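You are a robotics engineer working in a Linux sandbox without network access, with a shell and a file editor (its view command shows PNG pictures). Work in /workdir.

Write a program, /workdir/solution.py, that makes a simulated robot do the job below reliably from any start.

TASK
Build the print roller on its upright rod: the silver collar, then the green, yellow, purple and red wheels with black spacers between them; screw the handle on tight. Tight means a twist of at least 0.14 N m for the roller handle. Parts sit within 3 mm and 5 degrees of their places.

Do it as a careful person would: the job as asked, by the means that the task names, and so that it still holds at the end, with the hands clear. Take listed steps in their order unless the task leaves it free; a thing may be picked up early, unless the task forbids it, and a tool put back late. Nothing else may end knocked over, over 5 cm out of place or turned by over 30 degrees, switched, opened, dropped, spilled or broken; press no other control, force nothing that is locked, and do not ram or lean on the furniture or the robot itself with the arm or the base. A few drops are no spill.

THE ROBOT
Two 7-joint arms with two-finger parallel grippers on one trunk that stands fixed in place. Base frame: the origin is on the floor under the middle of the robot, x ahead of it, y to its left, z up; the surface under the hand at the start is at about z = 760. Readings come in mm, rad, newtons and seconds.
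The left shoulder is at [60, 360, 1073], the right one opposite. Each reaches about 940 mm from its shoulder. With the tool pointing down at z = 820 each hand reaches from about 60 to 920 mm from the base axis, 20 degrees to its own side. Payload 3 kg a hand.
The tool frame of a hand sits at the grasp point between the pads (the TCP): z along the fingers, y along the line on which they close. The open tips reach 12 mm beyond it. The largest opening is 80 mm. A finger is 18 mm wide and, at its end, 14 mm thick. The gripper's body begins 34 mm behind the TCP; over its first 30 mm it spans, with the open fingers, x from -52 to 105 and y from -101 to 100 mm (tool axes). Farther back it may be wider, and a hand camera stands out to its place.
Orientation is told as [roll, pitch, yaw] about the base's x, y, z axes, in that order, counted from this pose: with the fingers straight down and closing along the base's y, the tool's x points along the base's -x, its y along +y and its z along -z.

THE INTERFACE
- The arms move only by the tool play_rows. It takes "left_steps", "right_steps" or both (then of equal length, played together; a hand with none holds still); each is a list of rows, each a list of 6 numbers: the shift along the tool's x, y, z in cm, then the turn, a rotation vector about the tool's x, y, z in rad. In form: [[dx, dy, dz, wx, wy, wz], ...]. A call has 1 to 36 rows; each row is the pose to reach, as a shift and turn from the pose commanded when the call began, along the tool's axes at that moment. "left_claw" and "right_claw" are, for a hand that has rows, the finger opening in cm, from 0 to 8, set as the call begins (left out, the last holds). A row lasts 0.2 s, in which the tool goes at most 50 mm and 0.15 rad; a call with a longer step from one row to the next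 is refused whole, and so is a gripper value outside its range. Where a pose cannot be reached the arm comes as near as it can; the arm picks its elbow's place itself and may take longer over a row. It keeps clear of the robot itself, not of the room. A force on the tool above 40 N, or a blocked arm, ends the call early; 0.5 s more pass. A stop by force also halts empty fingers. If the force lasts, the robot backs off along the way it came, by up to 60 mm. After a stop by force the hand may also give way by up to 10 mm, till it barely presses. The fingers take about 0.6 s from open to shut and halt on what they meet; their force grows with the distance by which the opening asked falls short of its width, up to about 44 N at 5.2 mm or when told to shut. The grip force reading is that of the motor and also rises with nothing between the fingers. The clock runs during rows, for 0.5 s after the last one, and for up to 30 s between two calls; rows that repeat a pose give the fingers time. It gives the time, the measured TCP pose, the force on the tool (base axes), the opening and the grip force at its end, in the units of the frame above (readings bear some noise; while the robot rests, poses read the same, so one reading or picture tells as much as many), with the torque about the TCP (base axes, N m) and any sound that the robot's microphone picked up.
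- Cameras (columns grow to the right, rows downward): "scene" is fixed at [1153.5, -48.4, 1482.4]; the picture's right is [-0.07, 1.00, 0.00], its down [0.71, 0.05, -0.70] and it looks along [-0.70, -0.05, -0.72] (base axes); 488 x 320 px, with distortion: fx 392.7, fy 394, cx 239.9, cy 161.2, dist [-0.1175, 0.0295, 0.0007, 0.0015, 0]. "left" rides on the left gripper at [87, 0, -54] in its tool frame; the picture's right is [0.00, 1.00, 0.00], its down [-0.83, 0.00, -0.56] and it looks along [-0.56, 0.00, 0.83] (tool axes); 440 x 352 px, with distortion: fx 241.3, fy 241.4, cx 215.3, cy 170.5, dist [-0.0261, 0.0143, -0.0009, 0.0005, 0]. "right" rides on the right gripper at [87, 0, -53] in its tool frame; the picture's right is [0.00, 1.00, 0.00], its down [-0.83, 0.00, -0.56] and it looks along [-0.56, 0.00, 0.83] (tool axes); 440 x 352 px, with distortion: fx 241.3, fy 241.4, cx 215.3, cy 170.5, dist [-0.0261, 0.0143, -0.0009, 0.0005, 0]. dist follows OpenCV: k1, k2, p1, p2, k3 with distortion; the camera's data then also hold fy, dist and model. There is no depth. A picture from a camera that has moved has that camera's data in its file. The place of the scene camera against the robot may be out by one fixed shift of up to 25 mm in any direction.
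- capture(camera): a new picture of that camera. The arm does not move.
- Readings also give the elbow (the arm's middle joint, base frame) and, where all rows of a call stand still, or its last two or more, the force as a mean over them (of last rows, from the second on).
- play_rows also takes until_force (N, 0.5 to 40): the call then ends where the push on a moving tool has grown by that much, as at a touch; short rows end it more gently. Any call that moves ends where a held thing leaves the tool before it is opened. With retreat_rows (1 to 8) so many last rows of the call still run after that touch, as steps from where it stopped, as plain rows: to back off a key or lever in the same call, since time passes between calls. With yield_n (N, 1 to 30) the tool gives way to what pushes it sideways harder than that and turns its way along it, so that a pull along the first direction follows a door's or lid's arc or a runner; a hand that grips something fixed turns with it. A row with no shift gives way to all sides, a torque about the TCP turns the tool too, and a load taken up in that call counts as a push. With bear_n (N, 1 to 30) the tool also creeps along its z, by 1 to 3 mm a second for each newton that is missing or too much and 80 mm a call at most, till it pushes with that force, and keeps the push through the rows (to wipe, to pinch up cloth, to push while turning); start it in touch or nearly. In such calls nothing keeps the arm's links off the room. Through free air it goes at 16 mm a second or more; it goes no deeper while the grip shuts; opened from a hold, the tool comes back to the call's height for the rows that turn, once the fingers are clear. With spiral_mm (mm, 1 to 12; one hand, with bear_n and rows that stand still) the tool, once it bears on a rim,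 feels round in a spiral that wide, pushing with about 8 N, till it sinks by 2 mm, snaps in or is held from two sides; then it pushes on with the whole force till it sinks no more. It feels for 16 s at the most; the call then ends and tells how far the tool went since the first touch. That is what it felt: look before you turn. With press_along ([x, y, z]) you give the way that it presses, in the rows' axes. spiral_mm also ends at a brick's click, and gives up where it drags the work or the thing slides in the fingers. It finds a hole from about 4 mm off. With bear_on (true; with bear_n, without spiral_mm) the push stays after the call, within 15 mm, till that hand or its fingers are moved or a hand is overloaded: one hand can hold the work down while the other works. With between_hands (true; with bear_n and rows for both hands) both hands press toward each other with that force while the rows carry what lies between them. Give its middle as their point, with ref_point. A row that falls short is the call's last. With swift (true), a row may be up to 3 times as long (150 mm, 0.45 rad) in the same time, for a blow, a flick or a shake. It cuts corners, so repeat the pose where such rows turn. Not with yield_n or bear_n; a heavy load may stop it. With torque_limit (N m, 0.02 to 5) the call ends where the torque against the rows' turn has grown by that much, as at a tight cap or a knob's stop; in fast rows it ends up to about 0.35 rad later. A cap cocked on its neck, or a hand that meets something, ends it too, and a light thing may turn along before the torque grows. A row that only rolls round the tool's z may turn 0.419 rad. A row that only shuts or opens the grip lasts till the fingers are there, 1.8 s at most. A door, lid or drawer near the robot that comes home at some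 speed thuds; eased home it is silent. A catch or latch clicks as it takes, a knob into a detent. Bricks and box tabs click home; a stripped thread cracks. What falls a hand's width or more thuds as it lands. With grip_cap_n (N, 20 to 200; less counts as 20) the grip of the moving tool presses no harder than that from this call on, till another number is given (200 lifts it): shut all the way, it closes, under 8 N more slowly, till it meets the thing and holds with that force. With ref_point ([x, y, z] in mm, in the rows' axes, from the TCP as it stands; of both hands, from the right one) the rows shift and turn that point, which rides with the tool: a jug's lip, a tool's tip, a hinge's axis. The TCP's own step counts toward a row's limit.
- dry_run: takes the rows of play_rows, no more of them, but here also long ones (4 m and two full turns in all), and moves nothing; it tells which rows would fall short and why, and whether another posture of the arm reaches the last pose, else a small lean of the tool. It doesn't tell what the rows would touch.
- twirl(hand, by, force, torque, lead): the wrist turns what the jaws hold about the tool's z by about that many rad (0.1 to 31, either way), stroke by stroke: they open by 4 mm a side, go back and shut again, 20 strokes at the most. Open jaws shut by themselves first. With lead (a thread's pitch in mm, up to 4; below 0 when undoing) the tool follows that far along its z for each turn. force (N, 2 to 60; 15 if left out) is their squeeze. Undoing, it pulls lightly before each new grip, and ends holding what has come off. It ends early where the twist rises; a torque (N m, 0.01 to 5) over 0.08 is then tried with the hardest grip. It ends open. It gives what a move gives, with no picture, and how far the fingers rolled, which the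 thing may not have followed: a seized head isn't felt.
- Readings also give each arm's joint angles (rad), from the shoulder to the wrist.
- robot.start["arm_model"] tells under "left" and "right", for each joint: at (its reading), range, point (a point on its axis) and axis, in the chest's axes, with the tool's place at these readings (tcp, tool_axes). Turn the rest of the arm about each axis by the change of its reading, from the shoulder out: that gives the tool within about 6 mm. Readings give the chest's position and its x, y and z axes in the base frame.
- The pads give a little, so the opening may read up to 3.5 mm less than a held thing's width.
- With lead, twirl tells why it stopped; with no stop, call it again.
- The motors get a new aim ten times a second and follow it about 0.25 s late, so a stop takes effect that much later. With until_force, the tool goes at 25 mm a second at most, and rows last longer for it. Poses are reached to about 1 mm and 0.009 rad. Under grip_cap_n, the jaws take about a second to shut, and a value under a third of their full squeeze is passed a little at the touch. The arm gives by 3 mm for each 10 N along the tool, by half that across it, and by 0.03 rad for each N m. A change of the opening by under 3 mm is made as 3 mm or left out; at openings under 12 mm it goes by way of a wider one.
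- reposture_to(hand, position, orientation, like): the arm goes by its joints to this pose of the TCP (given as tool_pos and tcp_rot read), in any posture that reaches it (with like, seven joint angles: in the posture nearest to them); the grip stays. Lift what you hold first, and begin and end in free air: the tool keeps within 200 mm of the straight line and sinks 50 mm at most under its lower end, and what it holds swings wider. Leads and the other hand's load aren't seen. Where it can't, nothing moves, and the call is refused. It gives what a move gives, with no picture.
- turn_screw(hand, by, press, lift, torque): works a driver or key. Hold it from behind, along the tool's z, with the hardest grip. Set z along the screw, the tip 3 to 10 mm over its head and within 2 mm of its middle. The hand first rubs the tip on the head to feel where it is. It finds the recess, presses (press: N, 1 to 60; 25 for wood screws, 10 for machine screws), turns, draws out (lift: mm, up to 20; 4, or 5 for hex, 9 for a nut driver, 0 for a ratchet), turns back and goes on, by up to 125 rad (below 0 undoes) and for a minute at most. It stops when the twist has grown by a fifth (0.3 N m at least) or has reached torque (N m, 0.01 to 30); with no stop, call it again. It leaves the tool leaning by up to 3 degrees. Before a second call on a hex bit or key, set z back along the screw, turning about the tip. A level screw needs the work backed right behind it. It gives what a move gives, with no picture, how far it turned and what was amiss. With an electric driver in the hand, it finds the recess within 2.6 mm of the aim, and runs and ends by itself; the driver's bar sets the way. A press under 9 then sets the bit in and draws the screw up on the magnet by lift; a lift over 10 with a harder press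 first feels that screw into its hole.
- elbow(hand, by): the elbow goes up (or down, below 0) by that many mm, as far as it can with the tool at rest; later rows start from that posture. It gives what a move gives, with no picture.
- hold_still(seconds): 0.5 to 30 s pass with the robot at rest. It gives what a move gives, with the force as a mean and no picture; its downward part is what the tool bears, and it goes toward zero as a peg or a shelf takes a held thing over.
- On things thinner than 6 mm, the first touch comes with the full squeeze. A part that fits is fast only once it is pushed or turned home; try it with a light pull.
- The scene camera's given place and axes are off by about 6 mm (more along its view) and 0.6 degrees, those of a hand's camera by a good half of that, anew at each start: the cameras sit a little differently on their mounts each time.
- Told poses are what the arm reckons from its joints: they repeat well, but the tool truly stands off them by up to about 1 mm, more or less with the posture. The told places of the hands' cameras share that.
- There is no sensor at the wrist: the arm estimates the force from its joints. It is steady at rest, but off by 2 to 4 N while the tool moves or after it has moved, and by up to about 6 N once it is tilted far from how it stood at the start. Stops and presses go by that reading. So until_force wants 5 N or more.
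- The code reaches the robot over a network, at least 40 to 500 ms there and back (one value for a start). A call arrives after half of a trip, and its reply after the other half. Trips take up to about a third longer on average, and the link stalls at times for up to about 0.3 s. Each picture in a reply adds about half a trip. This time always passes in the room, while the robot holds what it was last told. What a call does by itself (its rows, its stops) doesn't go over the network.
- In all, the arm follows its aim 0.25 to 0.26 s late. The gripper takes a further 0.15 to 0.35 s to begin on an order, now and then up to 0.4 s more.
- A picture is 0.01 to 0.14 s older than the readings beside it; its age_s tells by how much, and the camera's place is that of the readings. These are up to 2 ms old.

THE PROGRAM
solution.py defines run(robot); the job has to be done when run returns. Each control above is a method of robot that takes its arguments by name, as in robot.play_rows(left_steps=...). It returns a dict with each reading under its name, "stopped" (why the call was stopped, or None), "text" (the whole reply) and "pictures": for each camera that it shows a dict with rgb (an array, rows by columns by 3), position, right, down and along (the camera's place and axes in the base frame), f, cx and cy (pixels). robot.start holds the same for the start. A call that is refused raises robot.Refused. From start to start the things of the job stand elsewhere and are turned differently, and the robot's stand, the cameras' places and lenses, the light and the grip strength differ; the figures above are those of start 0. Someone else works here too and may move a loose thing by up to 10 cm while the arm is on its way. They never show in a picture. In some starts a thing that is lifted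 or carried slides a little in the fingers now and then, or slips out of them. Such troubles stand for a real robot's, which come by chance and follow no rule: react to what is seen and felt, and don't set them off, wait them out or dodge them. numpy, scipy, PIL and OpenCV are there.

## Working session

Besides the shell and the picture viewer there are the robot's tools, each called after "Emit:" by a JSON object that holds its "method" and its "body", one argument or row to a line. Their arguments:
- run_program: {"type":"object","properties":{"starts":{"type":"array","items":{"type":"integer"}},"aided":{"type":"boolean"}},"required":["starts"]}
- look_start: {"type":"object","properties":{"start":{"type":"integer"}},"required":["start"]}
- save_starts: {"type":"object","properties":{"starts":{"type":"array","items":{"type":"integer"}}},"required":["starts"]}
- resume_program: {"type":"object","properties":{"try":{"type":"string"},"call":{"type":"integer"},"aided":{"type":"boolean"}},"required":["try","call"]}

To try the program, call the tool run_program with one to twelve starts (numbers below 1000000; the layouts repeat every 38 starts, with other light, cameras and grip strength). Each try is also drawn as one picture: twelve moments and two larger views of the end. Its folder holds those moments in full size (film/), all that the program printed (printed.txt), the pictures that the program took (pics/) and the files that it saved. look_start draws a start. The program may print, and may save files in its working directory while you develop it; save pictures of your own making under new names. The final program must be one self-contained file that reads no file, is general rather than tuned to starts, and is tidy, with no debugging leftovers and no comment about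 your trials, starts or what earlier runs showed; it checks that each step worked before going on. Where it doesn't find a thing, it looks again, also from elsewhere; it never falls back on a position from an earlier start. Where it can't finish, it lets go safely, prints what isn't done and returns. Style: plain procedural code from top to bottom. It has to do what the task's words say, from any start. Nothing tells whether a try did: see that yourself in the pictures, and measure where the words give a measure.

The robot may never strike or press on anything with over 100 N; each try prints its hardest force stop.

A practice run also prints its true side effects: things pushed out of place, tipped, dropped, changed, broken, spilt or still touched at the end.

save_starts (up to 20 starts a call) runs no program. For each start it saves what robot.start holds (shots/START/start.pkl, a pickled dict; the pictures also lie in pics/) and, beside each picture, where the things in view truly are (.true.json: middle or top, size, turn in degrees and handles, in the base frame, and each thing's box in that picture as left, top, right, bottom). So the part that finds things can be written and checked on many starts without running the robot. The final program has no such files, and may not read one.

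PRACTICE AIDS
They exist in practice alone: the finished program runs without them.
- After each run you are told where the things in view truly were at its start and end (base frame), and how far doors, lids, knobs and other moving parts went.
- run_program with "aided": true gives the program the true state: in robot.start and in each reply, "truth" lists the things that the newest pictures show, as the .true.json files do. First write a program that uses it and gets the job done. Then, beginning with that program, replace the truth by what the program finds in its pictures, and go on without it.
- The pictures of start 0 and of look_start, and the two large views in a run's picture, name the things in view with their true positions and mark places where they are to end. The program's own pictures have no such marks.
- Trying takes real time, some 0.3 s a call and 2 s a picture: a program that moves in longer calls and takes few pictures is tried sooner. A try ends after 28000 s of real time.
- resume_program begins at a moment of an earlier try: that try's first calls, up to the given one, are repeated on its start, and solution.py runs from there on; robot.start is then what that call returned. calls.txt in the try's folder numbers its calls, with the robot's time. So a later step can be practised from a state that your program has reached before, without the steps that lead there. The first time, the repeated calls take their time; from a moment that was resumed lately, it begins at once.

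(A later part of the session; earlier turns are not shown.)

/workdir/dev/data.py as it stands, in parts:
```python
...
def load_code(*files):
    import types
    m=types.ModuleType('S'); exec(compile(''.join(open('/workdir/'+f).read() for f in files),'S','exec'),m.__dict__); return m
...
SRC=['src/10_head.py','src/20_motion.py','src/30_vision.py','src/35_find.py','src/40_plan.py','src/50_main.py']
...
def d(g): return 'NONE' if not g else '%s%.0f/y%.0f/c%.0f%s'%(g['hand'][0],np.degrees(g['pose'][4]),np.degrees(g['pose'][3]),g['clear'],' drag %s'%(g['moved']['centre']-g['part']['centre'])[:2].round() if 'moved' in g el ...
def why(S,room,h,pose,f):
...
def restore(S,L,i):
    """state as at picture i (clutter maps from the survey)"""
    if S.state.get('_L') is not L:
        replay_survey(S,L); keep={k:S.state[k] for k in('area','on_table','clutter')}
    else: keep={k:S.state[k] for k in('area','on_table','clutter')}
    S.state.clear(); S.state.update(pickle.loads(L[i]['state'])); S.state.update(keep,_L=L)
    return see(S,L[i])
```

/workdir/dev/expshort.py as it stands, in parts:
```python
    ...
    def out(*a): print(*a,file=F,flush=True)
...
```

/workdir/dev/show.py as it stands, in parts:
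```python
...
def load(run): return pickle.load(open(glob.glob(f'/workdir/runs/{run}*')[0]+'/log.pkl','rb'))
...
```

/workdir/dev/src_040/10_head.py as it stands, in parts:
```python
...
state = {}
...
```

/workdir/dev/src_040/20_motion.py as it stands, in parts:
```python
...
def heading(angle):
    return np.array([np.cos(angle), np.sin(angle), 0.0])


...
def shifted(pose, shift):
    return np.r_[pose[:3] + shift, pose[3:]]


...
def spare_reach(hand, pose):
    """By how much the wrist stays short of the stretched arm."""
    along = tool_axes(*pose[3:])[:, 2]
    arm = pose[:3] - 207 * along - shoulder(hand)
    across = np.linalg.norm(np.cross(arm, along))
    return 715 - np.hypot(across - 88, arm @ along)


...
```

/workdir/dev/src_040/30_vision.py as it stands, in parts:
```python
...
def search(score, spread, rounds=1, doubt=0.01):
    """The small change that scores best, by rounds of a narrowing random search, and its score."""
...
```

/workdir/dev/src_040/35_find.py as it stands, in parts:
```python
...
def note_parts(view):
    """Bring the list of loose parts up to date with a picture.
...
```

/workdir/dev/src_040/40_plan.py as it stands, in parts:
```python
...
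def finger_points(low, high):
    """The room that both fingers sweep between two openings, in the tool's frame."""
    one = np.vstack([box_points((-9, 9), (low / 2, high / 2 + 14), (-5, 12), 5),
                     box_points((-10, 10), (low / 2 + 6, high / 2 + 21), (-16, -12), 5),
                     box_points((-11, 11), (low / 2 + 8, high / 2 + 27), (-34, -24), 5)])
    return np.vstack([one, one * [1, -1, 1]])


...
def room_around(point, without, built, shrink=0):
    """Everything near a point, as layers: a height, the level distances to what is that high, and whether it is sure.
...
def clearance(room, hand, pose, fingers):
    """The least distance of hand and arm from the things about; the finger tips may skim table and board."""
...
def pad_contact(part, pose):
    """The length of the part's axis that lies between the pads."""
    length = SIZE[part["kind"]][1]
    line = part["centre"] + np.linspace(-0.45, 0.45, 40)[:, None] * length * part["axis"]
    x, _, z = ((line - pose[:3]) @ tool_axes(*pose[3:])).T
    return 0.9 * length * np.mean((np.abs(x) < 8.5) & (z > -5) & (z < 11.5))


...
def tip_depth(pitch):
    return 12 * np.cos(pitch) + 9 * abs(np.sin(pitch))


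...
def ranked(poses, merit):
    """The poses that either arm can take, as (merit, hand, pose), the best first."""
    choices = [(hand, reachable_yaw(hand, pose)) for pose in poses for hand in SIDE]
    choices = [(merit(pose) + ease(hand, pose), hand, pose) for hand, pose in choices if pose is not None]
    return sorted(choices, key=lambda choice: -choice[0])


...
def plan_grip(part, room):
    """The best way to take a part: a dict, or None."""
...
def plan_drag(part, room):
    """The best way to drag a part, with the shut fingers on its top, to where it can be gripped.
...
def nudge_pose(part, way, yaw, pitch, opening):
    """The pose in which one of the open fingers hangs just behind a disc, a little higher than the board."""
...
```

Emit:
{"method": "run_program", "body": {
  "starts": [101,2,25,40,55,63,78,93],
  "aided": true
}}

```text
start 101: the program crashed; ended at 727 s after 182 calls; force stops 0; side effects: none; picture: runs/041_start101/film.png
truly, at the start (base frame, mm): collar middle [701.0, -240.0, 774.0], turned 58.0 degrees; print wheel middle [777.0, -239.0, 779.0], turned -40.0 degrees; spacer ring middle [666.0, 228.0, 774.0], turned 175.0 degrees; print wheel middle [790.0, 150.0, 779.0], turned -90.0 degrees; spacer ring middle [736.0, -20.0, 774.0], turned 36.0 degrees; print wheel middle [811.0, -140.0, 779.0], turned -117.0 degrees; spacer ring middle [609.0, 51.0, 774.0], turned 86.0 degrees; print wheel middle [785.0, 60.0, 779.0], turned -90.0 degrees; roller handle middle [645.0, -131.0, 784.0], turned -173.0 degrees; roller rod middle [795.0, -50.0, 870.0], turned -90.0 degrees; roller work board middle [725.0, -50.0, 782.0], turned -90.0 degrees
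truly, at the end (base frame, mm): collar middle [701.0, -240.0, 774.0], turned 58.0 degrees; print wheel middle [777.0, -239.0, 779.0], turned -40.0 degrees; spacer ring middle [582.0, 113.0, 765.0], turned 151.0 degrees; print wheel middle [790.0, 150.0, 779.0], turned -90.0 degrees; spacer ring middle [736.0, -20.0, 774.0], turned 36.0 degrees; print wheel middle [811.0, -140.0, 779.0], turned -117.0 degrees; spacer ring middle [591.0, 131.0, 771.0], turned 112.0 degrees; print wheel middle [785.0, 60.0, 779.0], turned -90.0 degrees; roller handle middle [645.0, -135.0, 784.0], turned -98.0 degrees; bottle cap middle [920.0, 150.0, 766.0], turned -90.0 degrees; roller rod middle [795.0, -50.0, 870.0], turned -90.0 degrees; roller work board middle [725.0, -50.0, 782.0], turned -90.0 degrees; blank drawing sheet middle [945.0, 335.0, 760.0], its own corners [[864.0, 434.0, 760.0], [879.0, 225.0, 760.0], [1026.0, 235.0, 760.0], [1012.0, 445.0, 760.0]], 100% lying open
Traceback (most recent call last):
  File "solution.py", line 1573, in run
    slide(hand,40*UP); out('vision'); h,held=take('spacer',c)
                                             ~~~~^^^^^^^^^^^^
  File "solution.py", line 1234, in take
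    plan = hover_over(kind, near)
  File "solution.py", line 1228, in hover_over
    raise Stuck(f"no hand could get over the {name_of(kind)}")
<run_path>.Stuck: no hand could get over the spacer

start 2: the program ran to its end; ended at 511 s after 277 calls; force stops 2, the hardest at 40 N; side effects: roller spacer0 on the floor; roller spacer1 is still touched; picture: runs/041_start2/film.png
truly, at the start (base frame, mm): collar middle [702.0, -245.0, 774.0], turned 116.0 degrees; print wheel middle [795.0, -250.0, 779.0], turned -90.0 degrees; spacer ring middle [660.0, 173.0, 774.0], turned 72.0 degrees; print wheel middle [801.0, 199.0, 779.0], turned -107.0 degrees; spacer ring middle [684.0, -118.0, 774.0], turned 31.0 degrees; print wheel middle [795.0, -160.0, 779.0], turned -90.0 degrees; spacer ring middle [724.0, 221.0, 774.0], turned 88.0 degrees; print wheel middle [797.0, 51.0, 779.0], turned -13.0 degrees; roller handle middle [665.0, -172.0, 784.0], turned 62.0 degrees; roller rod middle [795.0, -50.0, 870.0], turned -90.0 degrees; roller work board middle [725.0, -50.0, 782.0], turned -90.0 degrees
truly, at the end (base frame, mm): collar middle [704.0, -246.0, 774.0], turned 116.0 degrees; print wheel middle [797.0, -252.0, 779.0], turned -90.0 degrees; print wheel middle [804.0, 197.0, 779.0], turned -107.0 degrees; spacer ring middle [685.0, -119.0, 814.0], turned 30.0 degrees; print wheel middle [797.0, -162.0, 779.0], turned -90.0 degrees; spacer ring middle [727.0, 220.0, 774.0], turned 88.0 degrees; print wheel middle [799.0, 49.0, 779.0], turned -13.0 degrees; roller handle middle [662.0, -171.0, 784.0], turned 140.0 degrees; roller work board middle [727.0, -51.0, 782.0], turned -90.0 degrees; roller rod middle [797.0, -52.0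, 870.0], turned -90.0 degrees; wide flat paintbrush middle [913.0, -170.0, 794.0], turned 65.0 degrees; mixing cup middle [932.0, -136.0, 775.0], turned -90.0 degrees; violet paint jar middle [955.0, -67.0, 779.0], turned -98.0 degrees; grass painting middle [961.0, -51.0, 760.0], its own corners [[887.0, 53.0, 760.0], [890.0, -158.0, 760.0], [1038.0, -155.0, 760.0], [1037.0, 55.0, 760.0]], 100% lying open; bottle cap middle [920.0, 150.0, 766.0], turned -90.0 degrees; spare mixing cup middle [960.0, -355.0, 775.0], turned -50.0 degrees

start 25: the program ran to its end; ended at 431 s after 233 calls; force stops 2, the hardest at 274 N; side effects: roller spacer0 on the floor; roller handle on the floor; roller spacer1 is still touched; picture: runs/041_start25/film.png
truly, at the start (base frame, mm): collar middle [701.0, -240.0, 774.0], turned 58.0 degrees; print wheel middle [777.0, -239.0, 779.0], turned -40.0 degrees; spacer ring middle [666.0, 228.0, 774.0], turned 175.0 degrees; print wheel middle [790.0, 150.0, 779.0], turned -90.0 degrees; spacer ring middle [736.0, -20.0, 774.0], turned 36.0 degrees; print wheel middle [811.0, -140.0, 779.0], turned -117.0 degrees; spacer ring middle [609.0, 51.0, 774.0], turned 86.0 degrees; print wheel middle [785.0, 60.0, 779.0], turned -90.0 degrees; roller handle middle [645.0, -131.0, 784.0], turned -173.0 degrees; roller rod middle [795.0, -50.0, 870.0], turned -90.0 degrees; roller work board middle [725.0, -50.0, 782.0], turned -90.0 degrees; wide flat paintbrush middle [913.0, -170.0, 794.0], turned 65.0 degrees; mixing cup middle [932.0, -136.0, 775.0], turned -90.0 degrees
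truly, at the end (base frame, mm): collar middle [703.0, -240.0, 774.0], turned 57.0 degrees; print wheel middle [779.0, -240.0, 779.0], turned -41.0 degrees; print wheel middle [793.0, 149.0, 779.0], turned -90.0 degrees; spacer ring middle [738.0, -21.0, 814.0], turned 36.0 degrees; print wheel middle [813.0, -141.0, 779.0], turned -118.0 degrees; spacer ring middle [661.0, -111.0, 774.0], turned 25.0 degrees; print wheel middle [788.0, 59.0, 779.0], turned -90.0 degrees; roller work board middle [729.0, -50.0, 782.0], turned -91.0 degrees; roller rod middle [799.0, -51.0, 870.0], turned -93.0 degrees; violet paint jar middle [955.0, -67.0, 779.0], turned -98.0 degrees; wide flat paintbrush middle [913.0, -170.0, 794.0], turned 65.0 degrees; mixing cup middle [932.0, -136.0, 775.0], turned -90.0 degrees; grass painting middle [961.0, -51.0, 760.0], its own corners [[887.0, 53.0, 760.0], [890.0, -158.0, 760.0], [1038.0, -155.0, 760.0], [1037.0, 55.0, 760.0]], 100% lying open; bottle cap middle [920.0, 150.0, 766.0], turned -90.0 degrees; paint jar lid middle [990.0, 165.0, 765.0], turned -70.0 degrees; blank drawing sheet middle [945.0, 335.0, 760.0], its own corners [[864.0, 434.0, 760.0], [879.0, 225.0, 760.0], [1026.0, 235.0, 760.0], [1012.0, 445.0, 760.0]], 100% lying open

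start 40: the program crashed; ended at 126 s after 61 calls; force stops 0; side effects: roller spacer0 on the floor; picture: runs/041_start40/film.png
truly, at the start (base frame, mm): collar middle [702.0, -245.0, 774.0], turned 116.0 degrees; print wheel middle [795.0, -250.0, 779.0], turned -90.0 degrees; spacer ring middle [660.0, 173.0, 774.0], turned 72.0 degrees; print wheel middle [801.0, 199.0, 779.0], turned -107.0 degrees; spacer ring middle [684.0, -118.0, 774.0], turned 31.0 degrees; print wheel middle [795.0, -160.0, 779.0], turned -90.0 degrees; spacer ring middle [724.0, 221.0, 774.0], turned 88.0 degrees; print wheel middle [797.0, 51.0, 779.0], turned -13.0 degrees; roller handle middle [665.0, -172.0, 784.0], turned 62.0 degrees
truly, at the end (base frame, mm): 
Traceback (most recent call last):
  File "solution.py", line 1559, in run
    c2,t2=truth(c+shift)
          ~~~~~^^^^^^^^^
  File "solution.py", line 1522, in truth
    t=min(T,key=lambda t:np.linalg.norm(np.array(t['centre'])[:2]-near[:2]))
ValueError: min() iterable argument is empty

start 55: the program crashed; ended at 638 s after 340 calls; force stops 2, the hardest at 40 N; side effects: roller spacer0 on the floor; roller spacer1 on the floor; roller spacer2 on the floor; picture: runs/041_start55/film.png
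truly, at the start (base frame, mm): collar middle [728.0, -88.0, 774.0], turned 10.0 degrees; print wheel middle [795.0, -100.0, 779.0], turned -90.0 degrees; spacer ring middle [648.0, 125.0, 774.0], turned -164.0 degrees; print wheel middle [800.0, 335.0, 779.0], turned 169.0 degrees; spacer ring middle [740.0, 273.0, 774.0], turned -108.0 degrees; print wheel middle [804.0, -19.0, 779.0], turned -56.0 degrees; spacer ring middle [637.0, 48.0, 774.0], turned -159.0 degrees; print wheel middle [797.0, 203.0, 779.0], turned 100.0 degrees; roller handle middle [723.0, -187.0, 781.0], turned -56.0 degrees; roller rod middle [795.0, 100.0, 870.0], turned -90.0 degrees; roller work board middle [725.0, 100.0, 782.0], turned -90.0 degrees; bottle cap middle [920.0, 300.0, 766.0], turned -90.0 degrees
truly, at the end (base frame, mm): collar middle [729.0, -89.0, 774.0], turned 10.0 degrees; print wheel middle [796.0, -101.0, 779.0], turned -90.0 degrees; spacer ring middle [425.0, 732.0, 5.0], turned -80.0 degrees; print wheel middle [803.0, 334.0, 779.0], turned 169.0 degrees; print wheel middle [805.0, -21.0, 779.0], turned -56.0 degrees; print wheel middle [799.0, 202.0, 779.0], turned 100.0 degrees; roller handle middle [723.0, -188.0, 780.0], turned -56.0 degrees; roller work board middle [727.0, 99.0, 782.0], turned -90.0 degrees; roller rod middle [797.0, 99.0, 870.0], turned -90.0 degrees; wide flat paintbrush middle [913.0, -20.0, 794.0], turned 65.0 degrees; mixing cup middle [932.0, 14.0, 775.0], turned -90.0 degrees
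Traceback (most recent call last):
  File "solution.py", line 1573, in run
    slide(hand,40*UP); out('vision'); h,held=take('spacer',c)
                                             ~~~~^^^^^^^^^^^^
  File "solution.py", line 1234, in take
    plan = hover_over(kind, near)
  File "solution.py", line 1222, in hover_over
    before, plan = plan, choose_plan(kind, near if count < 2 else centre)
                         ~~~~~~~~~~~^^^^^^^^^^^^^^^^^^^^^^^^^^^^^^^^^^^^^
  File "solution.py", line 1144, in choose_plan
    parts = look_for(kind)
  File "solution.py", line 1110, in look_for
    raise Stuck(f"the {name_of(kind)} was not found")
<run_path>.Stuck: the spacer was not found

start 63: the program ran to its end; ended at 540 s after 282 calls; force stops 1, the hardest at 40 N; side effects: none; picture: runs/041_start63/film.png
truly, at the start (base frame, mm): collar middle [701.0, -240.0, 774.0], turned 58.0 degrees; print wheel middle [777.0, -239.0, 779.0], turned -40.0 degrees; spacer ring middle [666.0, 228.0, 774.0], turned 175.0 degrees; print wheel middle [790.0, 150.0, 779.0], turned -90.0 degrees; spacer ring middle [736.0, -20.0, 774.0], turned 36.0 degrees; print wheel middle [811.0, -140.0, 779.0], turned -117.0 degrees; spacer ring middle [609.0, 51.0, 774.0], turned 86.0 degrees; print wheel middle [785.0, 60.0, 779.0], turned -90.0 degrees; roller handle middle [645.0, -131.0, 784.0], turned -173.0 degrees; roller rod middle [795.0, -50.0, 870.0], turned -90.0 degrees; roller work board middle [725.0, -50.0, 782.0], turned -90.0 degrees
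truly, at the end (base frame, mm): collar middle [702.0, -241.0, 774.0], turned 58.0 degrees; print wheel middle [778.0, -240.0, 779.0], turned -41.0 degrees; spacer ring middle [668.0, 227.0, 774.0], turned 175.0 degrees; print wheel middle [792.0, 149.0, 779.0], turned -90.0 degrees; spacer ring middle [737.0, -21.0, 774.0], turned 35.0 degrees; print wheel middle [812.0, -141.0, 779.0], turned -117.0 degrees; spacer ring middle [656.0, 99.0, 774.0], turned -13.0 degrees; print wheel middle [786.0, 59.0, 779.0], turned -90.0 degrees; roller handle middle [645.0, -128.0, 784.0], turned 110.0 degrees; roller work board middle [726.0, -51.0, 782.0], turned -90.0 degrees; roller rod middle [796.0, -51.0, 870.0], turned -90.0 degrees; bottle cap middle [920.0, 150.0, 766.0], turned -90.0 degrees; violet paint jar middle [955.0, -67.0, 779.0], turned -98.0 degrees; grass painting middle [961.0, -50.0, 760.0], its own corners [[887.0, 53.0, 760.0], [890.0, -158.0, 760.0], [1038.0, -154.0, 760.0], [1037.0, 55.0, 760.0]], 100% lying open; mixing cup middle [932.0, -136.0, 775.0], turned -90.0 degrees; wide flat paintbrush middle [913.0, -170.0, 794.0], turned 65.0 degrees

start 78: the program ran to its end; ended at 492 s after 285 calls; force stops 1, the hardest at 166 N; side effects: none; picture: runs/041_start78/film.png
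truly, at the start (base frame, mm): collar middle [702.0, -245.0, 774.0], turned 116.0 degrees; print wheel middle [795.0, -250.0, 779.0], turned -90.0 degrees; spacer ring middle [660.0, 173.0, 774.0], turned 72.0 degrees; print wheel middle [801.0, 199.0, 779.0], turned -107.0 degrees; spacer ring middle [684.0, -118.0, 774.0], turned 31.0 degrees; print wheel middle [795.0, -160.0, 779.0], turned -90.0 degrees; spacer ring middle [724.0, 221.0, 774.0], turned 88.0 degrees; print wheel middle [797.0, 51.0, 779.0], turned -13.0 degrees; roller handle middle [665.0, -172.0, 784.0], turned 62.0 degrees
truly, at the end (base frame, mm): collar middle [703.0, -247.0, 774.0], turned 116.0 degrees; print wheel middle [796.0, -252.0, 779.0], turned -90.0 degrees; spacer ring middle [661.0, 99.0, 774.0], turned 149.0 degrees; print wheel middle [802.0, 197.0, 779.0], turned -107.0 degrees; spacer ring middle [685.0, -120.0, 774.0], turned 31.0 degrees; print wheel middle [796.0, -162.0, 779.0], turned -90.0 degrees; spacer ring middle [725.0, 219.0, 774.0], turned 88.0 degrees; print wheel middle [798.0, 49.0, 779.0], turned -13.0 degrees; roller handle middle [662.0, -172.0, 784.0], turned 140.0 degrees; roller work board middle [726.0, -52.0, 782.0], turned -90.0 degrees; roller rod middle [796.0, -52.0, 870.0], turned -90.0 degrees; bottle cap middle [920.0, 150.0, 766.0], turned -90.0 degrees; grass painting middle [961.0, -51.0, 760.0], its own corners [[887.0, 53.0, 760.0], [890.0, -158.0, 760.0], [1038.0, -155.0, 760.0], [1037.0, 55.0, 760.0]], 100% lying open; mixing cup middle [932.0, -136.0, 775.0], turned -90.0 degrees; wide flat paintbrush middle [913.0, -170.0, 794.0], turned 65.0 degrees; blank drawing sheet middle [945.0, 335.0, 760.0], its own corners [[864.0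, 434.0, 760.0], [879.0, 225.0, 760.0], [1026.0, 235.0, 760.0], [1012.0, 445.0, 760.0]], 100% lying open

start 93: the program ran to its end; ended at 155 s after 64 calls; force stops 0; side effects: roller spacer1 on the floor; picture: runs/041_start93/film.png
truly, at the start (base frame, mm): collar middle [728.0, -88.0, 774.0], turned 10.0 degrees; print wheel middle [795.0, -100.0, 779.0], turned -90.0 degrees; spacer ring middle [648.0, 125.0, 774.0], turned -164.0 degrees; print wheel middle [800.0, 335.0, 779.0], turned 169.0 degrees; spacer ring middle [740.0, 273.0, 774.0], turned -108.0 degrees; print wheel middle [804.0, -19.0, 779.0], turned -56.0 degrees; spacer ring middle [637.0, 48.0, 774.0], turned -159.0 degrees; print wheel middle [797.0, 203.0, 779.0], turned 100.0 degrees; roller handle middle [723.0, -187.0, 781.0], turned -56.0 degrees; roller rod middle [795.0, 100.0, 870.0], turned -90.0 degrees; roller work board middle [725.0, 100.0, 782.0], turned -90.0 degrees
truly, at the end (base frame, mm): collar middle [728.0, -88.0, 774.0], turned 10.0 degrees; print wheel middle [795.0, -100.0, 779.0], turned -90.0 degrees; spacer ring middle [648.0, 125.0, 774.0], turned -164.0 degrees; print wheel middle [800.0, 335.0, 779.0], turned 169.0 degrees; spacer ring middle [477.0, 528.0, 5.0], turned -123.0 degrees; print wheel middle [804.0, -19.0, 779.0], turned -56.0 degrees; spacer ring middle [637.0, 48.0, 774.0], turned -159.0 degrees; print wheel middle [797.0, 203.0, 779.0], turned 100.0 degrees; roller handle middle [723.0, -187.0, 781.0], turned -56.0 degrees; roller work board middle [725.0, 100.0, 782.0], turned -90.0 degrees; roller rod middle [795.0, 100.0, 870.0], turned -90.0 degrees; bottle cap middle [920.0, 300.0, 766.0], turned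 -90.0 degrees; paint jar lid middle [990.0, 315.0, 765.0], turned -70.0 degrees; blank drawing sheet middle [945.0, 485.0, 760.0], its own corners [[864.0, 584.0, 760.0], [879.0, 375.0, 760.0], [1026.0, 385.0, 760.0], [1012.0, 595.0, 760.0]], 100% lying open; violet paint jar middle [955.0, 83.0, 779.0], turned -98.0 degrees; grass painting middle [961.0, 99.0, 760.0], its own corners [[887.0, 203.0, 760.0], [890.0, -8.0, 760.0], [1038.0, -5.0, 760.0], [1037.0, 205.0, 760.0]], 100% lying open
truly, parts that move: pen drawer slides from 0 (shut) to 320 (open) mm: 0 at the start, 0 to 0 on the way, 0 at the end
```

```bash
cd /workdir; cp dev/final_036.py solution.py; cat > /tmp/t13.py <<'E'
import glob,json,collections,sys,numpy as np
R=[json.loads(l) for f in glob.glob('/workdir/runs/%s_start*/exp.txt'%sys.argv[1]) for l in open(f) if l.startswith('{')]
print(len(R))
o=lambda r:'rim' if 60<r['tilt2']<120 else 'flat' if r['tilt2']<5 or r['tilt2']>175 else 'lean'
for key in (('L','ang'),('L','pitch'),('yaw',)):
    C=collections.defaultdict(collections.Counter)
    for r in R:
        k=tuple(r[x] for x in key); C[k][o(r)]+=1
        if r['res']!='ok': C[k][r['res']]+=1
    for k in sorted(C): print(key,k,dict(C[k]))
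for r in R:
    if o(r)!='flat' or 'SPIKE' in r['res']: print([r[k] for k in('L','yaw','pitch','tilt','res','zs','went','tilt2')])
E
python3 /tmp/t13.py 041
```

```text
72
('L', 'ang') (10, 30) {'lean': 9, 'flat': 2, 'rim': 1}
('L', 'ang') (14, 45) {'flat': 11, 'lean': 8, 'SPIKE40': 1}
('L', 'ang') (20, 60) {'lean': 4, 'flat': 10, 'SPIKE40': 1}
('L', 'ang') (26, 70) {'flat': 12, 'lean': 6, 'SPIKE40': 1, 'SPIKE274': 1, 'SPIKE212': 1}
('L', 'ang') (80, 60) {'flat': 9, 'slipped': 6, 'SPIKE166': 1, 'SPIKE40': 2}
('L', 'pitch') (10, 30) {'lean': 6, 'flat': 2, 'rim': 1}
('L', 'pitch') (10, 40) {'lean': 3}
('L', 'pitch') (14, 30) {'flat': 4, 'lean': 6, 'SPIKE40': 1}
('L', 'pitch') (14, 40) {'flat': 7, 'lean': 2}
('L', 'pitch') (20, 30) {'flat': 6, 'lean': 1}
('L', 'pitch') (20, 40) {'lean': 3, 'flat': 4, 'SPIKE40': 1}
('L', 'pitch') (26, 30) {'lean': 4, 'flat': 8, 'SPIKE40': 1, 'SPIKE274': 1, 'SPIKE212': 1}
('L', 'pitch') (26, 40) {'flat': 4, 'lean': 2}
('L', 'pitch') (80, 30) {'flat': 5, 'SPIKE166': 1, 'SPIKE40': 1, 'slipped': 3}
('L', 'pitch') (80, 40) {'flat': 4, 'slipped': 3, 'SPIKE40': 1}
('yaw',) (52,) {'flat': 14, 'lean': 9, 'SPIKE40': 1, 'slipped': 1}
('yaw',) (60,) {'lean': 11, 'flat': 16, 'SPIKE40': 2, 'SPIKE212': 1, 'slipped': 3}
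('yaw',) (68,) {'flat': 14, 'slipped': 2, 'lean': 7, 'SPIKE166': 1, 'SPIKE40': 2, 'SPIKE274': 1, 'rim': 1}
[20, 60, 40, 3, 'ok', [-0.5, -3.7], [-10.0, -20.0, -3.0], 35]
[14, 60, 40, 28, 'ok', [-2.4, -2.4], [-5.0, -4.0, -1.0], 22]
[10, 52, 30, 29, 'ok', [-2.5], [-4.0, -2.0, -1.0], 24]
[10, 68, 30, 28, 'ok', [-2.7], [-5.0, -3.0, -2.0], 21]
[14, 52, 40, 29, 'ok', [-2.3, -2.5], [-6.0, -6.0, -2.0], 21]
[20, 52, 40, 29, 'ok', [-2.4, -5.3], [-5.0, -5.0, -1.0], 22]
[80, 68, 30, 28, 'SPIKE166', [-2.3, -2.4, -4.6], [-15.0, -66.0, -6.0], 0]
[26, 68, 30, 30, 'ok', [-2.4, -2.4], [-7.0, -18.0, -2.0], 20]
[10, 68, 30, 30, 'ok', [-2.3], [-3.0, -2.0, -1.0], 25]
[26, 52, 40, 29, 'ok', [-3.1, -2.8], [-6.0, -16.0, -2.0], 21]
[80, 60, 30, 26, 'SPIKE40', [-2.7, -2.4, -5.0], [-13.0, -26.0, -5.0], 0]
[26, 52, 30, 29, 'ok', [-3.2, -3.8], [-6.0, -21.0, -2.0], 20]
[14, 60, 30, 29, 'ok', [-3.5, -3.5], [-6.0, -6.0, -1.0], 21]
[26, 60, 30, 30, 'ok', [-3.3, -3.5], [-7.0, -19.0, -2.0], 20]
[10, 60, 40, 27, 'ok', [-3.4], [-5.0, -2.0, -2.0], 20]
[80, 68, 40, 24, 'SPIKE40', [-2.5, -2.5, -3.9, -6.7], [87.0, -199.0, 4.0], 0]
[10, 68, 40, 29, 'ok', [-2.7], [-3.0, -2.0, -1.0], 24]
[14, 52, 30, 27, 'ok', [-3.0, -3.0], [-6.0, -4.0, -2.0], 20]
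[10, 60, 30, 27, 'ok', [-2.0], [-4.0, -2.0, 0.0], 21]
[10, 60, 30, 27, 'ok', [-3.0], [-5.0, -2.0, -2.0], 21]
[20, 60, 30, 29, 'ok', [-2.8, -3.2], [-7.0, -13.0, -2.0], 20]
[26, 52, 30, 23, 'SPIKE40', [-2.5], [-3.0, -10.0, -5.0], 0]
[26, 68, 30, 27, 'SPIKE274', [-1.9, 0.3], [18.0, -30.0, 63.0], 44]
[26, 60, 30, 21, 'SPIKE212', [-1.1, -2.7], [-8.0, 17.0, -4.0], 0]
[10, 68, 30, 31, 'ok', [-2.4], [-4.0, 66.0, 3.0], 90]
[20, 60, 40, 31, 'SPIKE40', [-2.4], [-1.0, -2.0, 0.0], 28]
[14, 52, 30, 29, 'ok', [-2.7, -3.0], [-6.0, -5.0, -2.0], 20]
[10, 68, 30, 28, 'ok', [-2.8], [-3.0, -2.0, -1.0], 24]
[14, 60, 30, 29, 'ok', [-2.9, -3.0], [-7.0, -6.0, -2.0], 20]
[10, 52, 40, 26, 'ok', [-1.9], [-4.0, -2.0, 0.0], 21]
[26, 52, 40, 30, 'ok', [-2.7, -4.7], [-6.0, -12.0, -2.0], 20]
[14, 60, 30, 29, 'ok', [-3.0, -2.8], [-6.0, -6.0, -2.0], 21]
[14, 68, 30, 27, 'SPIKE40', [-2.0], [1.0, 0.0, 0.0], 26]
```

```bash
cd /workdir; cat > /tmp/t14.py <<'E'
import sys,time,itertools; sys.path.insert(0,'/workdir/dev')
from data import *
S=load_code(*SRC)
for run in sys.argv[1:]:
    L=pickle.load(open(f'/workdir/runs/{run}/log.pkl','rb'))
    v=restore(S,L,7); S.note_parts(v); S.state['failed']=[]
    p=min(S.state['parts'],key=lambda p:np.linalg.norm(p['centre']-[698,47,771]))
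    print(run,p['centre'].round(1),p['axis'].round(2),S.state['rod'].round(1))
    if 'true' in run or 1: p['centre']=np.array([699,47.5,771.]); p['axis']=np.array([0.515,0,0.857])
    for sh in (5,12):
        room=S.room_around(p['centre'],p,[],sh); out=[]
        for y,q,a,op in itertools.product(range(-44,45,4),(15,20,24,30,34,-12,-17,-23),(0,2,4,6),(35,38)):
            yaw,pitch=np.radians(y+180*(q<0)),np.radians(q)
            P=np.r_[p['centre'][:2]+a*S.heading(np.radians(y))[:2],S.BOARD+0.6+S.tip_depth(pitch),yaw,pitch]
            for m,h,Q in S.ranked([P],lambda q:0):
                F=S.finger_points(28,op); c=S.clearance(room,h,Q,F)
                if c>0.5: out.append((round(float(c),1),round(float(S.pad_contact(p,Q)),1),h[0],y,q,a,op,round(S.spare_reach(h,Q)),why(S,room,h,Q,F)[1:3]))
        print(' shrink',sh,len(out))
        front=[o for o in out if not any(u[0]>=o[0] and u[1]>=o[1] and u[:2]!=o[:2] for u in out)]
        for o in sorted(front)[::-1][:9]: print('    clear %s contact %s'%o[:2],o[2:])
E
timeout 550 python3 /tmp/t14.py 040_start9 040_start85 040_start161
```

```text
040_start9 [698.5  48.3 772.9] [ 0.65 -0.02  0.76] [646.   49.8 972. ]
 shrink 5 2
    clear 2.2 contact 1.3 ('l', 28, 30, 6, 38, 12, ('f', 779))
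 shrink 12 2
    clear 2.2 contact 1.3 ('l', 28, 30, 6, 38, 12, ('f', 779))
040_start85 [698.6  46.8 770.5] [0.44 0.03 0.9 ] [645.2  49.7 972. ]
 shrink 5 6
    clear 3.2 contact 1.3 ('l', 28, 30, 6, 38, 12, ('f', 779))
    clear 1.2 contact 2.2 ('l', 28, 30, 4, 35, 14, ('f', 779))
    clear 1.0 contact 3.4 ('l', 24, 30, 2, 38, 9, ('f', 779))
 shrink 12 6
    clear 3.2 contact 1.3 ('l', 28, 30, 6, 38, 12, ('f', 779))
    clear 1.2 contact 2.2 ('l', 28, 30, 4, 35, 14, ('f', 779))
    clear 1.0 contact 3.4 ('l', 24, 30, 2, 38, 9, ('f', 779))
040_start161 [699.3  47.9 770.3] [0.43 0.   0.9 ] [645.3  49.8 972. ]
 shrink 5 6
    clear 3.2 contact 1.3 ('l', 28, 30, 6, 38, 12, ('f', 779))
    clear 1.2 contact 2.2 ('l', 28, 30, 4, 35, 14, ('f', 779))
    clear 1.0 contact 3.4 ('l', 24, 30, 2, 38, 9, ('f', 779))
 shrink 12 6
    clear 3.2 contact 1.3 ('l', 28, 30, 6, 38, 12, ('f', 779))
    clear 1.2 contact 2.2 ('l', 28, 30, 4, 35, 14, ('f', 779))
    clear 1.0 contact 3.4 ('l', 24, 30, 2, 38, 9, ('f', 779))
```

```bash
cd /workdir; cat > /tmp/t15.py <<'E'
import glob,re,collections
C=collections.Counter()
for f in sorted(glob.glob('/workdir/runs/0[234]*_start*/dbg.txt')):
    last=None
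    for l in open(f):
        if l.startswith('DRAG'): last=l
        if 'set_jaws<drag' in l and last:
            m=re.search(r'\] (\w+) (left|right).*tilt (\d+)',last); t=int(m.group(3)) if m else -1
            cur=(m.group(1) if m else '?','flat' if t<5 or t>175 else 'rim' if 60<t<120 else 'lean'); C[cur]+=1
        if 'drag<' in l and 'limit at' in l: print(f.split('/')[-2],cur,re.search(r'limit at \d+',l).group(0))
        elif 'limit at' in l: print(f.split('/')[-2],l.split()[3],re.search(r'limit at \d+',l).group(0))
print(C)
E
python3 /tmp/t15.py
```

```text
021_start24 slide<pinch<take limit at 40
021_start24 slide<pinch<take limit at 40
021_start9 set_down<add limit at 49
021_start9 take<add limit at 40
021_start9 take<add limit at 40
021_start9 take<add limit at 47
021_start9 slide<pinch<take limit at 52
023_start19 ('spacer', 'lean') limit at 40
030_start95 ('spacer', 'lean') limit at 40
030_start95 ('spacer', 'lean') limit at 198
035_start90 ('spacer', 'lean') limit at 40
037_start90 ('spacer', 'lean') limit at 51
Counter({('spacer', 'lean'): 32, ('spacer', 'flat'): 20, ('spacer', 'rim'): 4, ('handle', 'rim'): 1, ('?', 'flat'): 1})
```

```bash
cd /workdir; cat > /tmp/t16.py <<'E'
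import sys,time,itertools; sys.path.insert(0,'/workdir/dev')
from data import *
S=load_code(*SRC)
L=pickle.load(open(f'/workdir/runs/040_start85/log.pkl','rb'))
v=restore(S,L,7); S.note_parts(v); S.state['failed']=[]
p=min(S.state['parts'],key=lambda p:np.linalg.norm(p['centre']-[698,47,771]))
p['centre']=np.array([699,47.5,771.]); p['axis']=np.array([0.515,0,0.857])
room=S.room_around(p['centre'],p,[],12); F=S.finger_points(44,44)
for y in (12,20,28,36,44):
  for q in (16,22,26,30,36):
    way=S.heading(np.radians(y-90)); row=[]
    for a in (4,7):
        P=S.shifted(S.nudge_pose(p,way,np.radians(y),np.radians(q),44),a*S.heading(np.radians(y)))
        E=S.shifted(P,20*way)
        row.append((a,why(S,room,'left',P,F)[:3],why(S,room,'left',E,F)[:3]))
    print(y,q,'reach',round(S.spare_reach('left',P)),round(S.spare_reach('left',E)),row,why(S,room,'left',P,F)[3])
E
python3 /tmp/t16.py; grep -h '^SHORT' runs/03[57]_*/dbg.txt runs/030_*/dbg.txt runs/039_*/dbg.txt runs/040_*/dbg.txt | head -12
```

```text
12 16 reach 29 18 [(4, (-15, 'a', 974), (-14, 'a', 974)), (7, (-14, 'a', 974), (-12, 'a', 974))] 35
12 22 reach 12 0 [(4, (-1, 'b', 974), (4, 'a', 974)), (7, (-1, 'b', 974), (6, 'a', 974))] [86, 15, -59]
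12 26 reach -2 -13 [(4, (-1, 'b', 974), (7, 'b', 793)), (7, (-1, 'b', 974), (7, 'b', 793))] [92, 15, -59]
12 30 reach -13 -24 [(4, (-1, 'b', 974), (3, 'b', 793)), (7, (-1, 'b', 974), (3, 'b', 793))] [92, 15, -48]
12 36 reach -34 -44 [(4, (-1, 'b', 974), (0, 'b', 789)), (7, (-1, 'b', 974), (-1, 'b', 793))] [106, 15, -48]
20 16 reach 35 21 [(4, (-16, 'a', 974), (-13, 'a', 974)), (7, (-15, 'a', 974), (-12, 'a', 974))] 35
20 22 reach 19 6 [(4, (-3, 'a', 974), (2, 'a', 974)), (7, (-1, 'a', 974), (3, 'a', 974))] 35
20 26 reach 7 -6 [(4, (4, 'b', 974), (7, 'b', 793)), (7, (4, 'b', 974), (7, 'b', 793))] [86, 15, -48]
20 30 reach -4 -17 [(4, (4, 'b', 974), (3, 'b', 793)), (7, (4, 'b', 974), (3, 'b', 793))] [92, 15, -48]
20 36 reach -22 -35 [(4, (4, 'b', 974), (-1, 'b', 793)), (7, (4, 'b', 974), (-1, 'b', 793))] [106, 15, -48]
28 16 reach 41 26 [(4, (-16, 'a', 974), (-15, 'a', 974)), (7, (-15, 'a', 974), (-14, 'a', 974))] 35
28 22 reach 27 12 [(4, (-5, 'a', 974), (-1, 'a', 974)), (7, (-3, 'a', 974), (0, 'a', 974))] 35
28 26 reach 17 2 [(4, (3, 'f', 779), (7, 'b', 793)), (7, (7, 'f', 779), (7, 'b', 793))] [9, 31, 12]
28 30 reach 8 -7 [(4, (2, 'f', 779), (3, 'b', 793)), (7, (5, 'f', 779), (3, 'b', 793))] [9, 36, 12]
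28 36 reach -9 -23 [(4, (2, 'f', 789), (-1, 'b', 793)), (7, (5, 'f', 779), (-1, 'b', 793))] [9, 31, 12]
36 16 reach 49 32 [(4, (-18, 'a', 974), (-17, 'a', 974)), (7, (-17, 'a', 974), (-16, 'a', 974))] 10
36 22 reach 37 20 [(4, (-6, 'a', 974), (-4, 'a', 974)), (7, (-4, 'a', 974), (-2, 'a', 974))] 23
36 26 reach 28 12 [(4, (-1, 'f', 789), (6, 'f', 779)), (7, (3, 'f', 779), (7, 'b', 793))] [9, 31, 12]
36 30 reach 20 4 [(4, (-1, 'f', 789), (4, 'f', 779)), (7, (0, 'f', 789), (7, 'b', 789))] [9, 36, 12]
36 36 reach 6 -10 [(4, (-1, 'f', 789), (5, 'f', 779)), (7, (2, 'f', 789), (5, 'b', 789))] [9, 31, 12]
44 16 reach 56 38 [(4, (-20, 'a', 974), (-19, 'a', 974)), (7, (-19, 'a', 974), (-18, 'a', 974))] 10
44 22 reach 47 29 [(4, (-9, 'a', 974), (-7, 'a', 974)), (7, (-7, 'a', 974), (-5, 'a', 974))] 23
44 26 reach 40 22 [(4, (-1, 'f', 779), (4, 'a', 974)), (7, (-1, 'f', 789), (6, 'a', 974))] [9, 36, 12]
44 30 reach 34 16 [(4, (-1, 'f', 779), (4, 'f', 779)), (7, (-1, 'f', 789), (6, 'f', 779))] [9, 31, 12]
44 36 reach 22 5 [(4, (-1, 'f', 789), (4, 'f', 779)), (7, (-1, 'f', 789), (6, 'f', 793))] [9, 31, 12]
SHORT right [644.83, -199.82, 810.15, 3.42, 0.75] [646.3, -199.2, 823.8, 3.42, 0.75]
SHORT right [595.1, -100.18, 810.22, 3.7, 0.75] [595.8, -100.1, 829.6, 3.7, 0.75]
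SHORT right [600.08, -14.23, 993.0, 3.45, 0.52] [563.9, -97.4, 1018.8, 3.35, 0.54]
SHORT right [480.0, -450.0, 1082.0, 2.69, 0.52] [563.5, -97.0, 1021.0, 3.35, 0.54]
SHORT right [480.0, -450.0, 1082.0, 2.69, 0.52] [563.5, -97.4, 1022.2, 3.35, 0.54]
SHORT right [480.0, -450.0, 1082.0, 2.69, 0.52] [563.6, -97.1, 1023.1, 3.35, 0.54]
SHORT right [480.0, -450.0, 1082.0, 2.69, 0.52] [562.9, -97.6, 1024.6, 3.35, 0.54]
SHORT right [546.29, -230.76, 805.84, 3.16, 0.55] [563.1, -97.5, 1025.3, 3.36, 0.54]
SHORT right [480.0, -450.0, 1082.0, 2.69, 0.52] [563.1, -97.5, 1026.1, 3.35, 0.54]
SHORT right [480.0, -450.0, 1082.0, 2.69, 0.52] [563.2, -97.5, 1027.2, 3.36, 0.54]
SHORT right [480.0, -450.0, 1082.0, 2.69, 0.52] [562.8, -98.3, 1028.1, 3.36, 0.54]
SHORT right [480.0, -450.0, 1082.0, 2.69, 0.52] [562.5, -98.1, 1029.0, 3.35, 0.55]
```

```bash
cd /workdir; for s in 90 52 128 166; do grep -A0 -hE '^NUDGE' runs/039_start$s/dbg.txt | tail -1 | cut -c1-170; done; grep -hE '^(NUDGE|DRAG|GRIP spacer)' runs/039_start90/dbg.txt | head -6 | cut -c1-170; cat > /tmp/t17.py <<'E'
import sys,time,itertools; sys.path.insert(0,'/workdir/dev')
from data import *
S=load_code(*SRC)
L=pickle.load(open(f'/workdir/runs/{sys.argv[1]}/log.pkl','rb'))
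v=restore(S,L,7); S.note_parts(v); S.state['failed']=[]
p=min(S.state['parts'],key=lambda p:np.linalg.norm(p['centre']-[698,47,771]))
rooms=[S.room_around(p['centre'],p,[],sh) for sh in (0,5,12,40)]
for x,y in ((708,38),(708,30),(708,22),(713,38),(713,30),(713,22),(718,14)):
    p['centre']=np.array([x,y,765.]); p['axis']=S.UP
    print((x,y),'grip',[d(S.plan_grip(p,r)) for r in rooms],'drag',[d(S.plan_drag(p,r)) for r in rooms[1:]],flush=True)
E
(timeout 560 python3 /tmp/t17.py 040_start9 > /tmp/o1.txt 2>&1 &); timeout 560 python3 /tmp/t17.py 040_start85; sleep 10; cat /tmp/o1.txt
```

```text
NUDGE to [759.8, 104.2, 765.0] spacer left [750.14, 98.11, 786.39, 1.33, 0.52] clear 10.6 score 0.79 [0.57, 0.0, 0.82] err [0.8, 0.1, -0.1] tilt 38
NUDGE to [758.6, 102.9, 765.0] spacer left [748.85, 96.25, 786.39, 1.33, 0.52] clear 9.8 score 0.77 [0.55, 0.01, 0.84] err [-0.4, -1.3, -0.5] tilt 38
NUDGE to [759.6, 103.2, 765.0] spacer left [749.96, 97.22, 786.39, 1.33, 0.52] clear 10.0 score 0.76 [0.58, -0.0, 0.81] err [0.6, -0.8, 0.0] tilt 38
NUDGE to [758.7, 103.7, 765.0] spacer left [748.17, 97.6, 786.48, 1.33, 0.7] clear 8.8 score 0.77 [0.57, 0.03, 0.82] err [-0.2, -0.9, 0.1] tilt 38
NUDGE to [761.0, 105.4, 765.0] spacer left [751.2, 98.47, 786.39, 1.33, 0.52] clear 11.8 score 0.71 [0.48, 0.01, 0.88] err [2.0, 1.1, -1.1] tilt 38
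NUDGE to [759.8, 104.2, 765.0] spacer left [750.14, 98.11, 786.39, 1.33, 0.52] clear 10.6 score 0.79 [0.57, 0.0, 0.82] err [0.8, 0.1, -0.1] tilt 38
DRAG to [795.7, 138.9, 765.0] spacer left [759.34, 102.42, 784.89, 1.33, 0.52] clear 12.0 score 0.79 [0.0, 0.0, 1.0] err [12.8, 0.2, -7.0] tilt 38
DRAG to [794.6, 137.0, 765.0] spacer left [758.87, 103.05, 784.94, 1.33, 0.7] clear 4.7 score 0.77 [0.0, 0.0, 1.0] err [0.7, 0.3, -0.0] tilt 0
GRIP spacer left [794.64, 136.99, 776.09, 1.19, 0.52] clear 12.0 score 0.77 [0.0, 0.0, 1.0] err [36.6, 35.0, 0.0] tilt 0
GRIP spacer left [793.92, 136.21, 776.09, 1.33, 0.52] clear 10.2 score 0.80 [0.0, 0.0, 1.0] err [-0.1, 0.2, -0.0] tilt 0
(708, 38) grip ['NONE', 'NONE', 'NONE', 'NONE'] drag ['NONE', 'l30/y44/c4 drag [40. 69.]', 'l40/y60/c8 drag [44. 23.]']
(708, 30) grip ['NONE', 'NONE', 'NONE', 'NONE'] drag ['NONE', 'l30/y44/c3 drag [40. 69.]', 'r30/y-60/c9 drag [ 49. -63.]']
(708, 22) grip ['NONE', 'NONE', 'NONE', 'NONE'] drag ['NONE', 'NONE', 'r30/y-60/c12 drag [ 49. -63.]']
(713, 38) grip ['NONE', 'NONE', 'NONE', 'NONE'] drag ['NONE', 'l30/y52/c3 drag [19. 78.]', 'NONE']
(713, 30) grip ['NONE', 'NONE', 'NONE', 'NONE'] drag ['NONE', 'l30/y44/c4 drag [19. 78.]', 'r30/y-60/c12 drag [ 30. -74.]']
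(713, 22) grip ['NONE', 'NONE', 'NONE', 'NONE'] drag ['NONE', 'l30/y36/c4 drag [19. 78.]', 'r30/y-60/c12 drag [ 30. -74.]']
(718, 14) grip ['NONE', 'NONE', 'NONE', 'NONE'] drag ['NONE', 'l30/y44/c4 drag [19. 78.]', 'r30/y-60/c12 drag [ 30. -74.]']
(708, 38) grip ['NONE', 'NONE', 'NONE', 'NONE'] drag ['NONE', 'l30/y44/c4 drag [40. 69.]', 'l40/y60/c4 drag [40. 69.]']
(708, 30) grip ['NONE', 'NONE', 'NONE', 'NONE'] drag ['NONE', 'NONE', 'r30/y-60/c4 drag [ 19. -46.]']
(708, 22) grip ['NONE', 'NONE', 'NONE', 'NONE'] drag ['NONE', 'NONE', 'r30/y-60/c4 drag [ 30. -74.]']
(713, 38) grip ['NONE', 'NONE', 'NONE', 'NONE'] drag ['NONE', 'l30/y44/c4 drag [19. 78.]', 'l40/y60/c4 drag [36. 35.]']
(713, 30) grip ['NONE', 'NONE', 'NONE', 'NONE'] drag ['NONE', 'l30/y44/c4 drag [19. 78.]', 'r30/y-60/c4 drag [ 19. -46.]']
(713, 22) grip ['NONE', 'NONE', 'NONE', 'NONE'] drag ['NONE', 'l30/y36/c4 drag [19. 78.]', 'r30/y-60/c4 drag [ 19. -46.]']
(718, 14) grip ['NONE', 'NONE', 'NONE', 'NONE'] drag ['NONE', 'l30/y44/c4 drag [19. 78.]', 'r30/y-60/c4 drag [ 11. -28.]']
```

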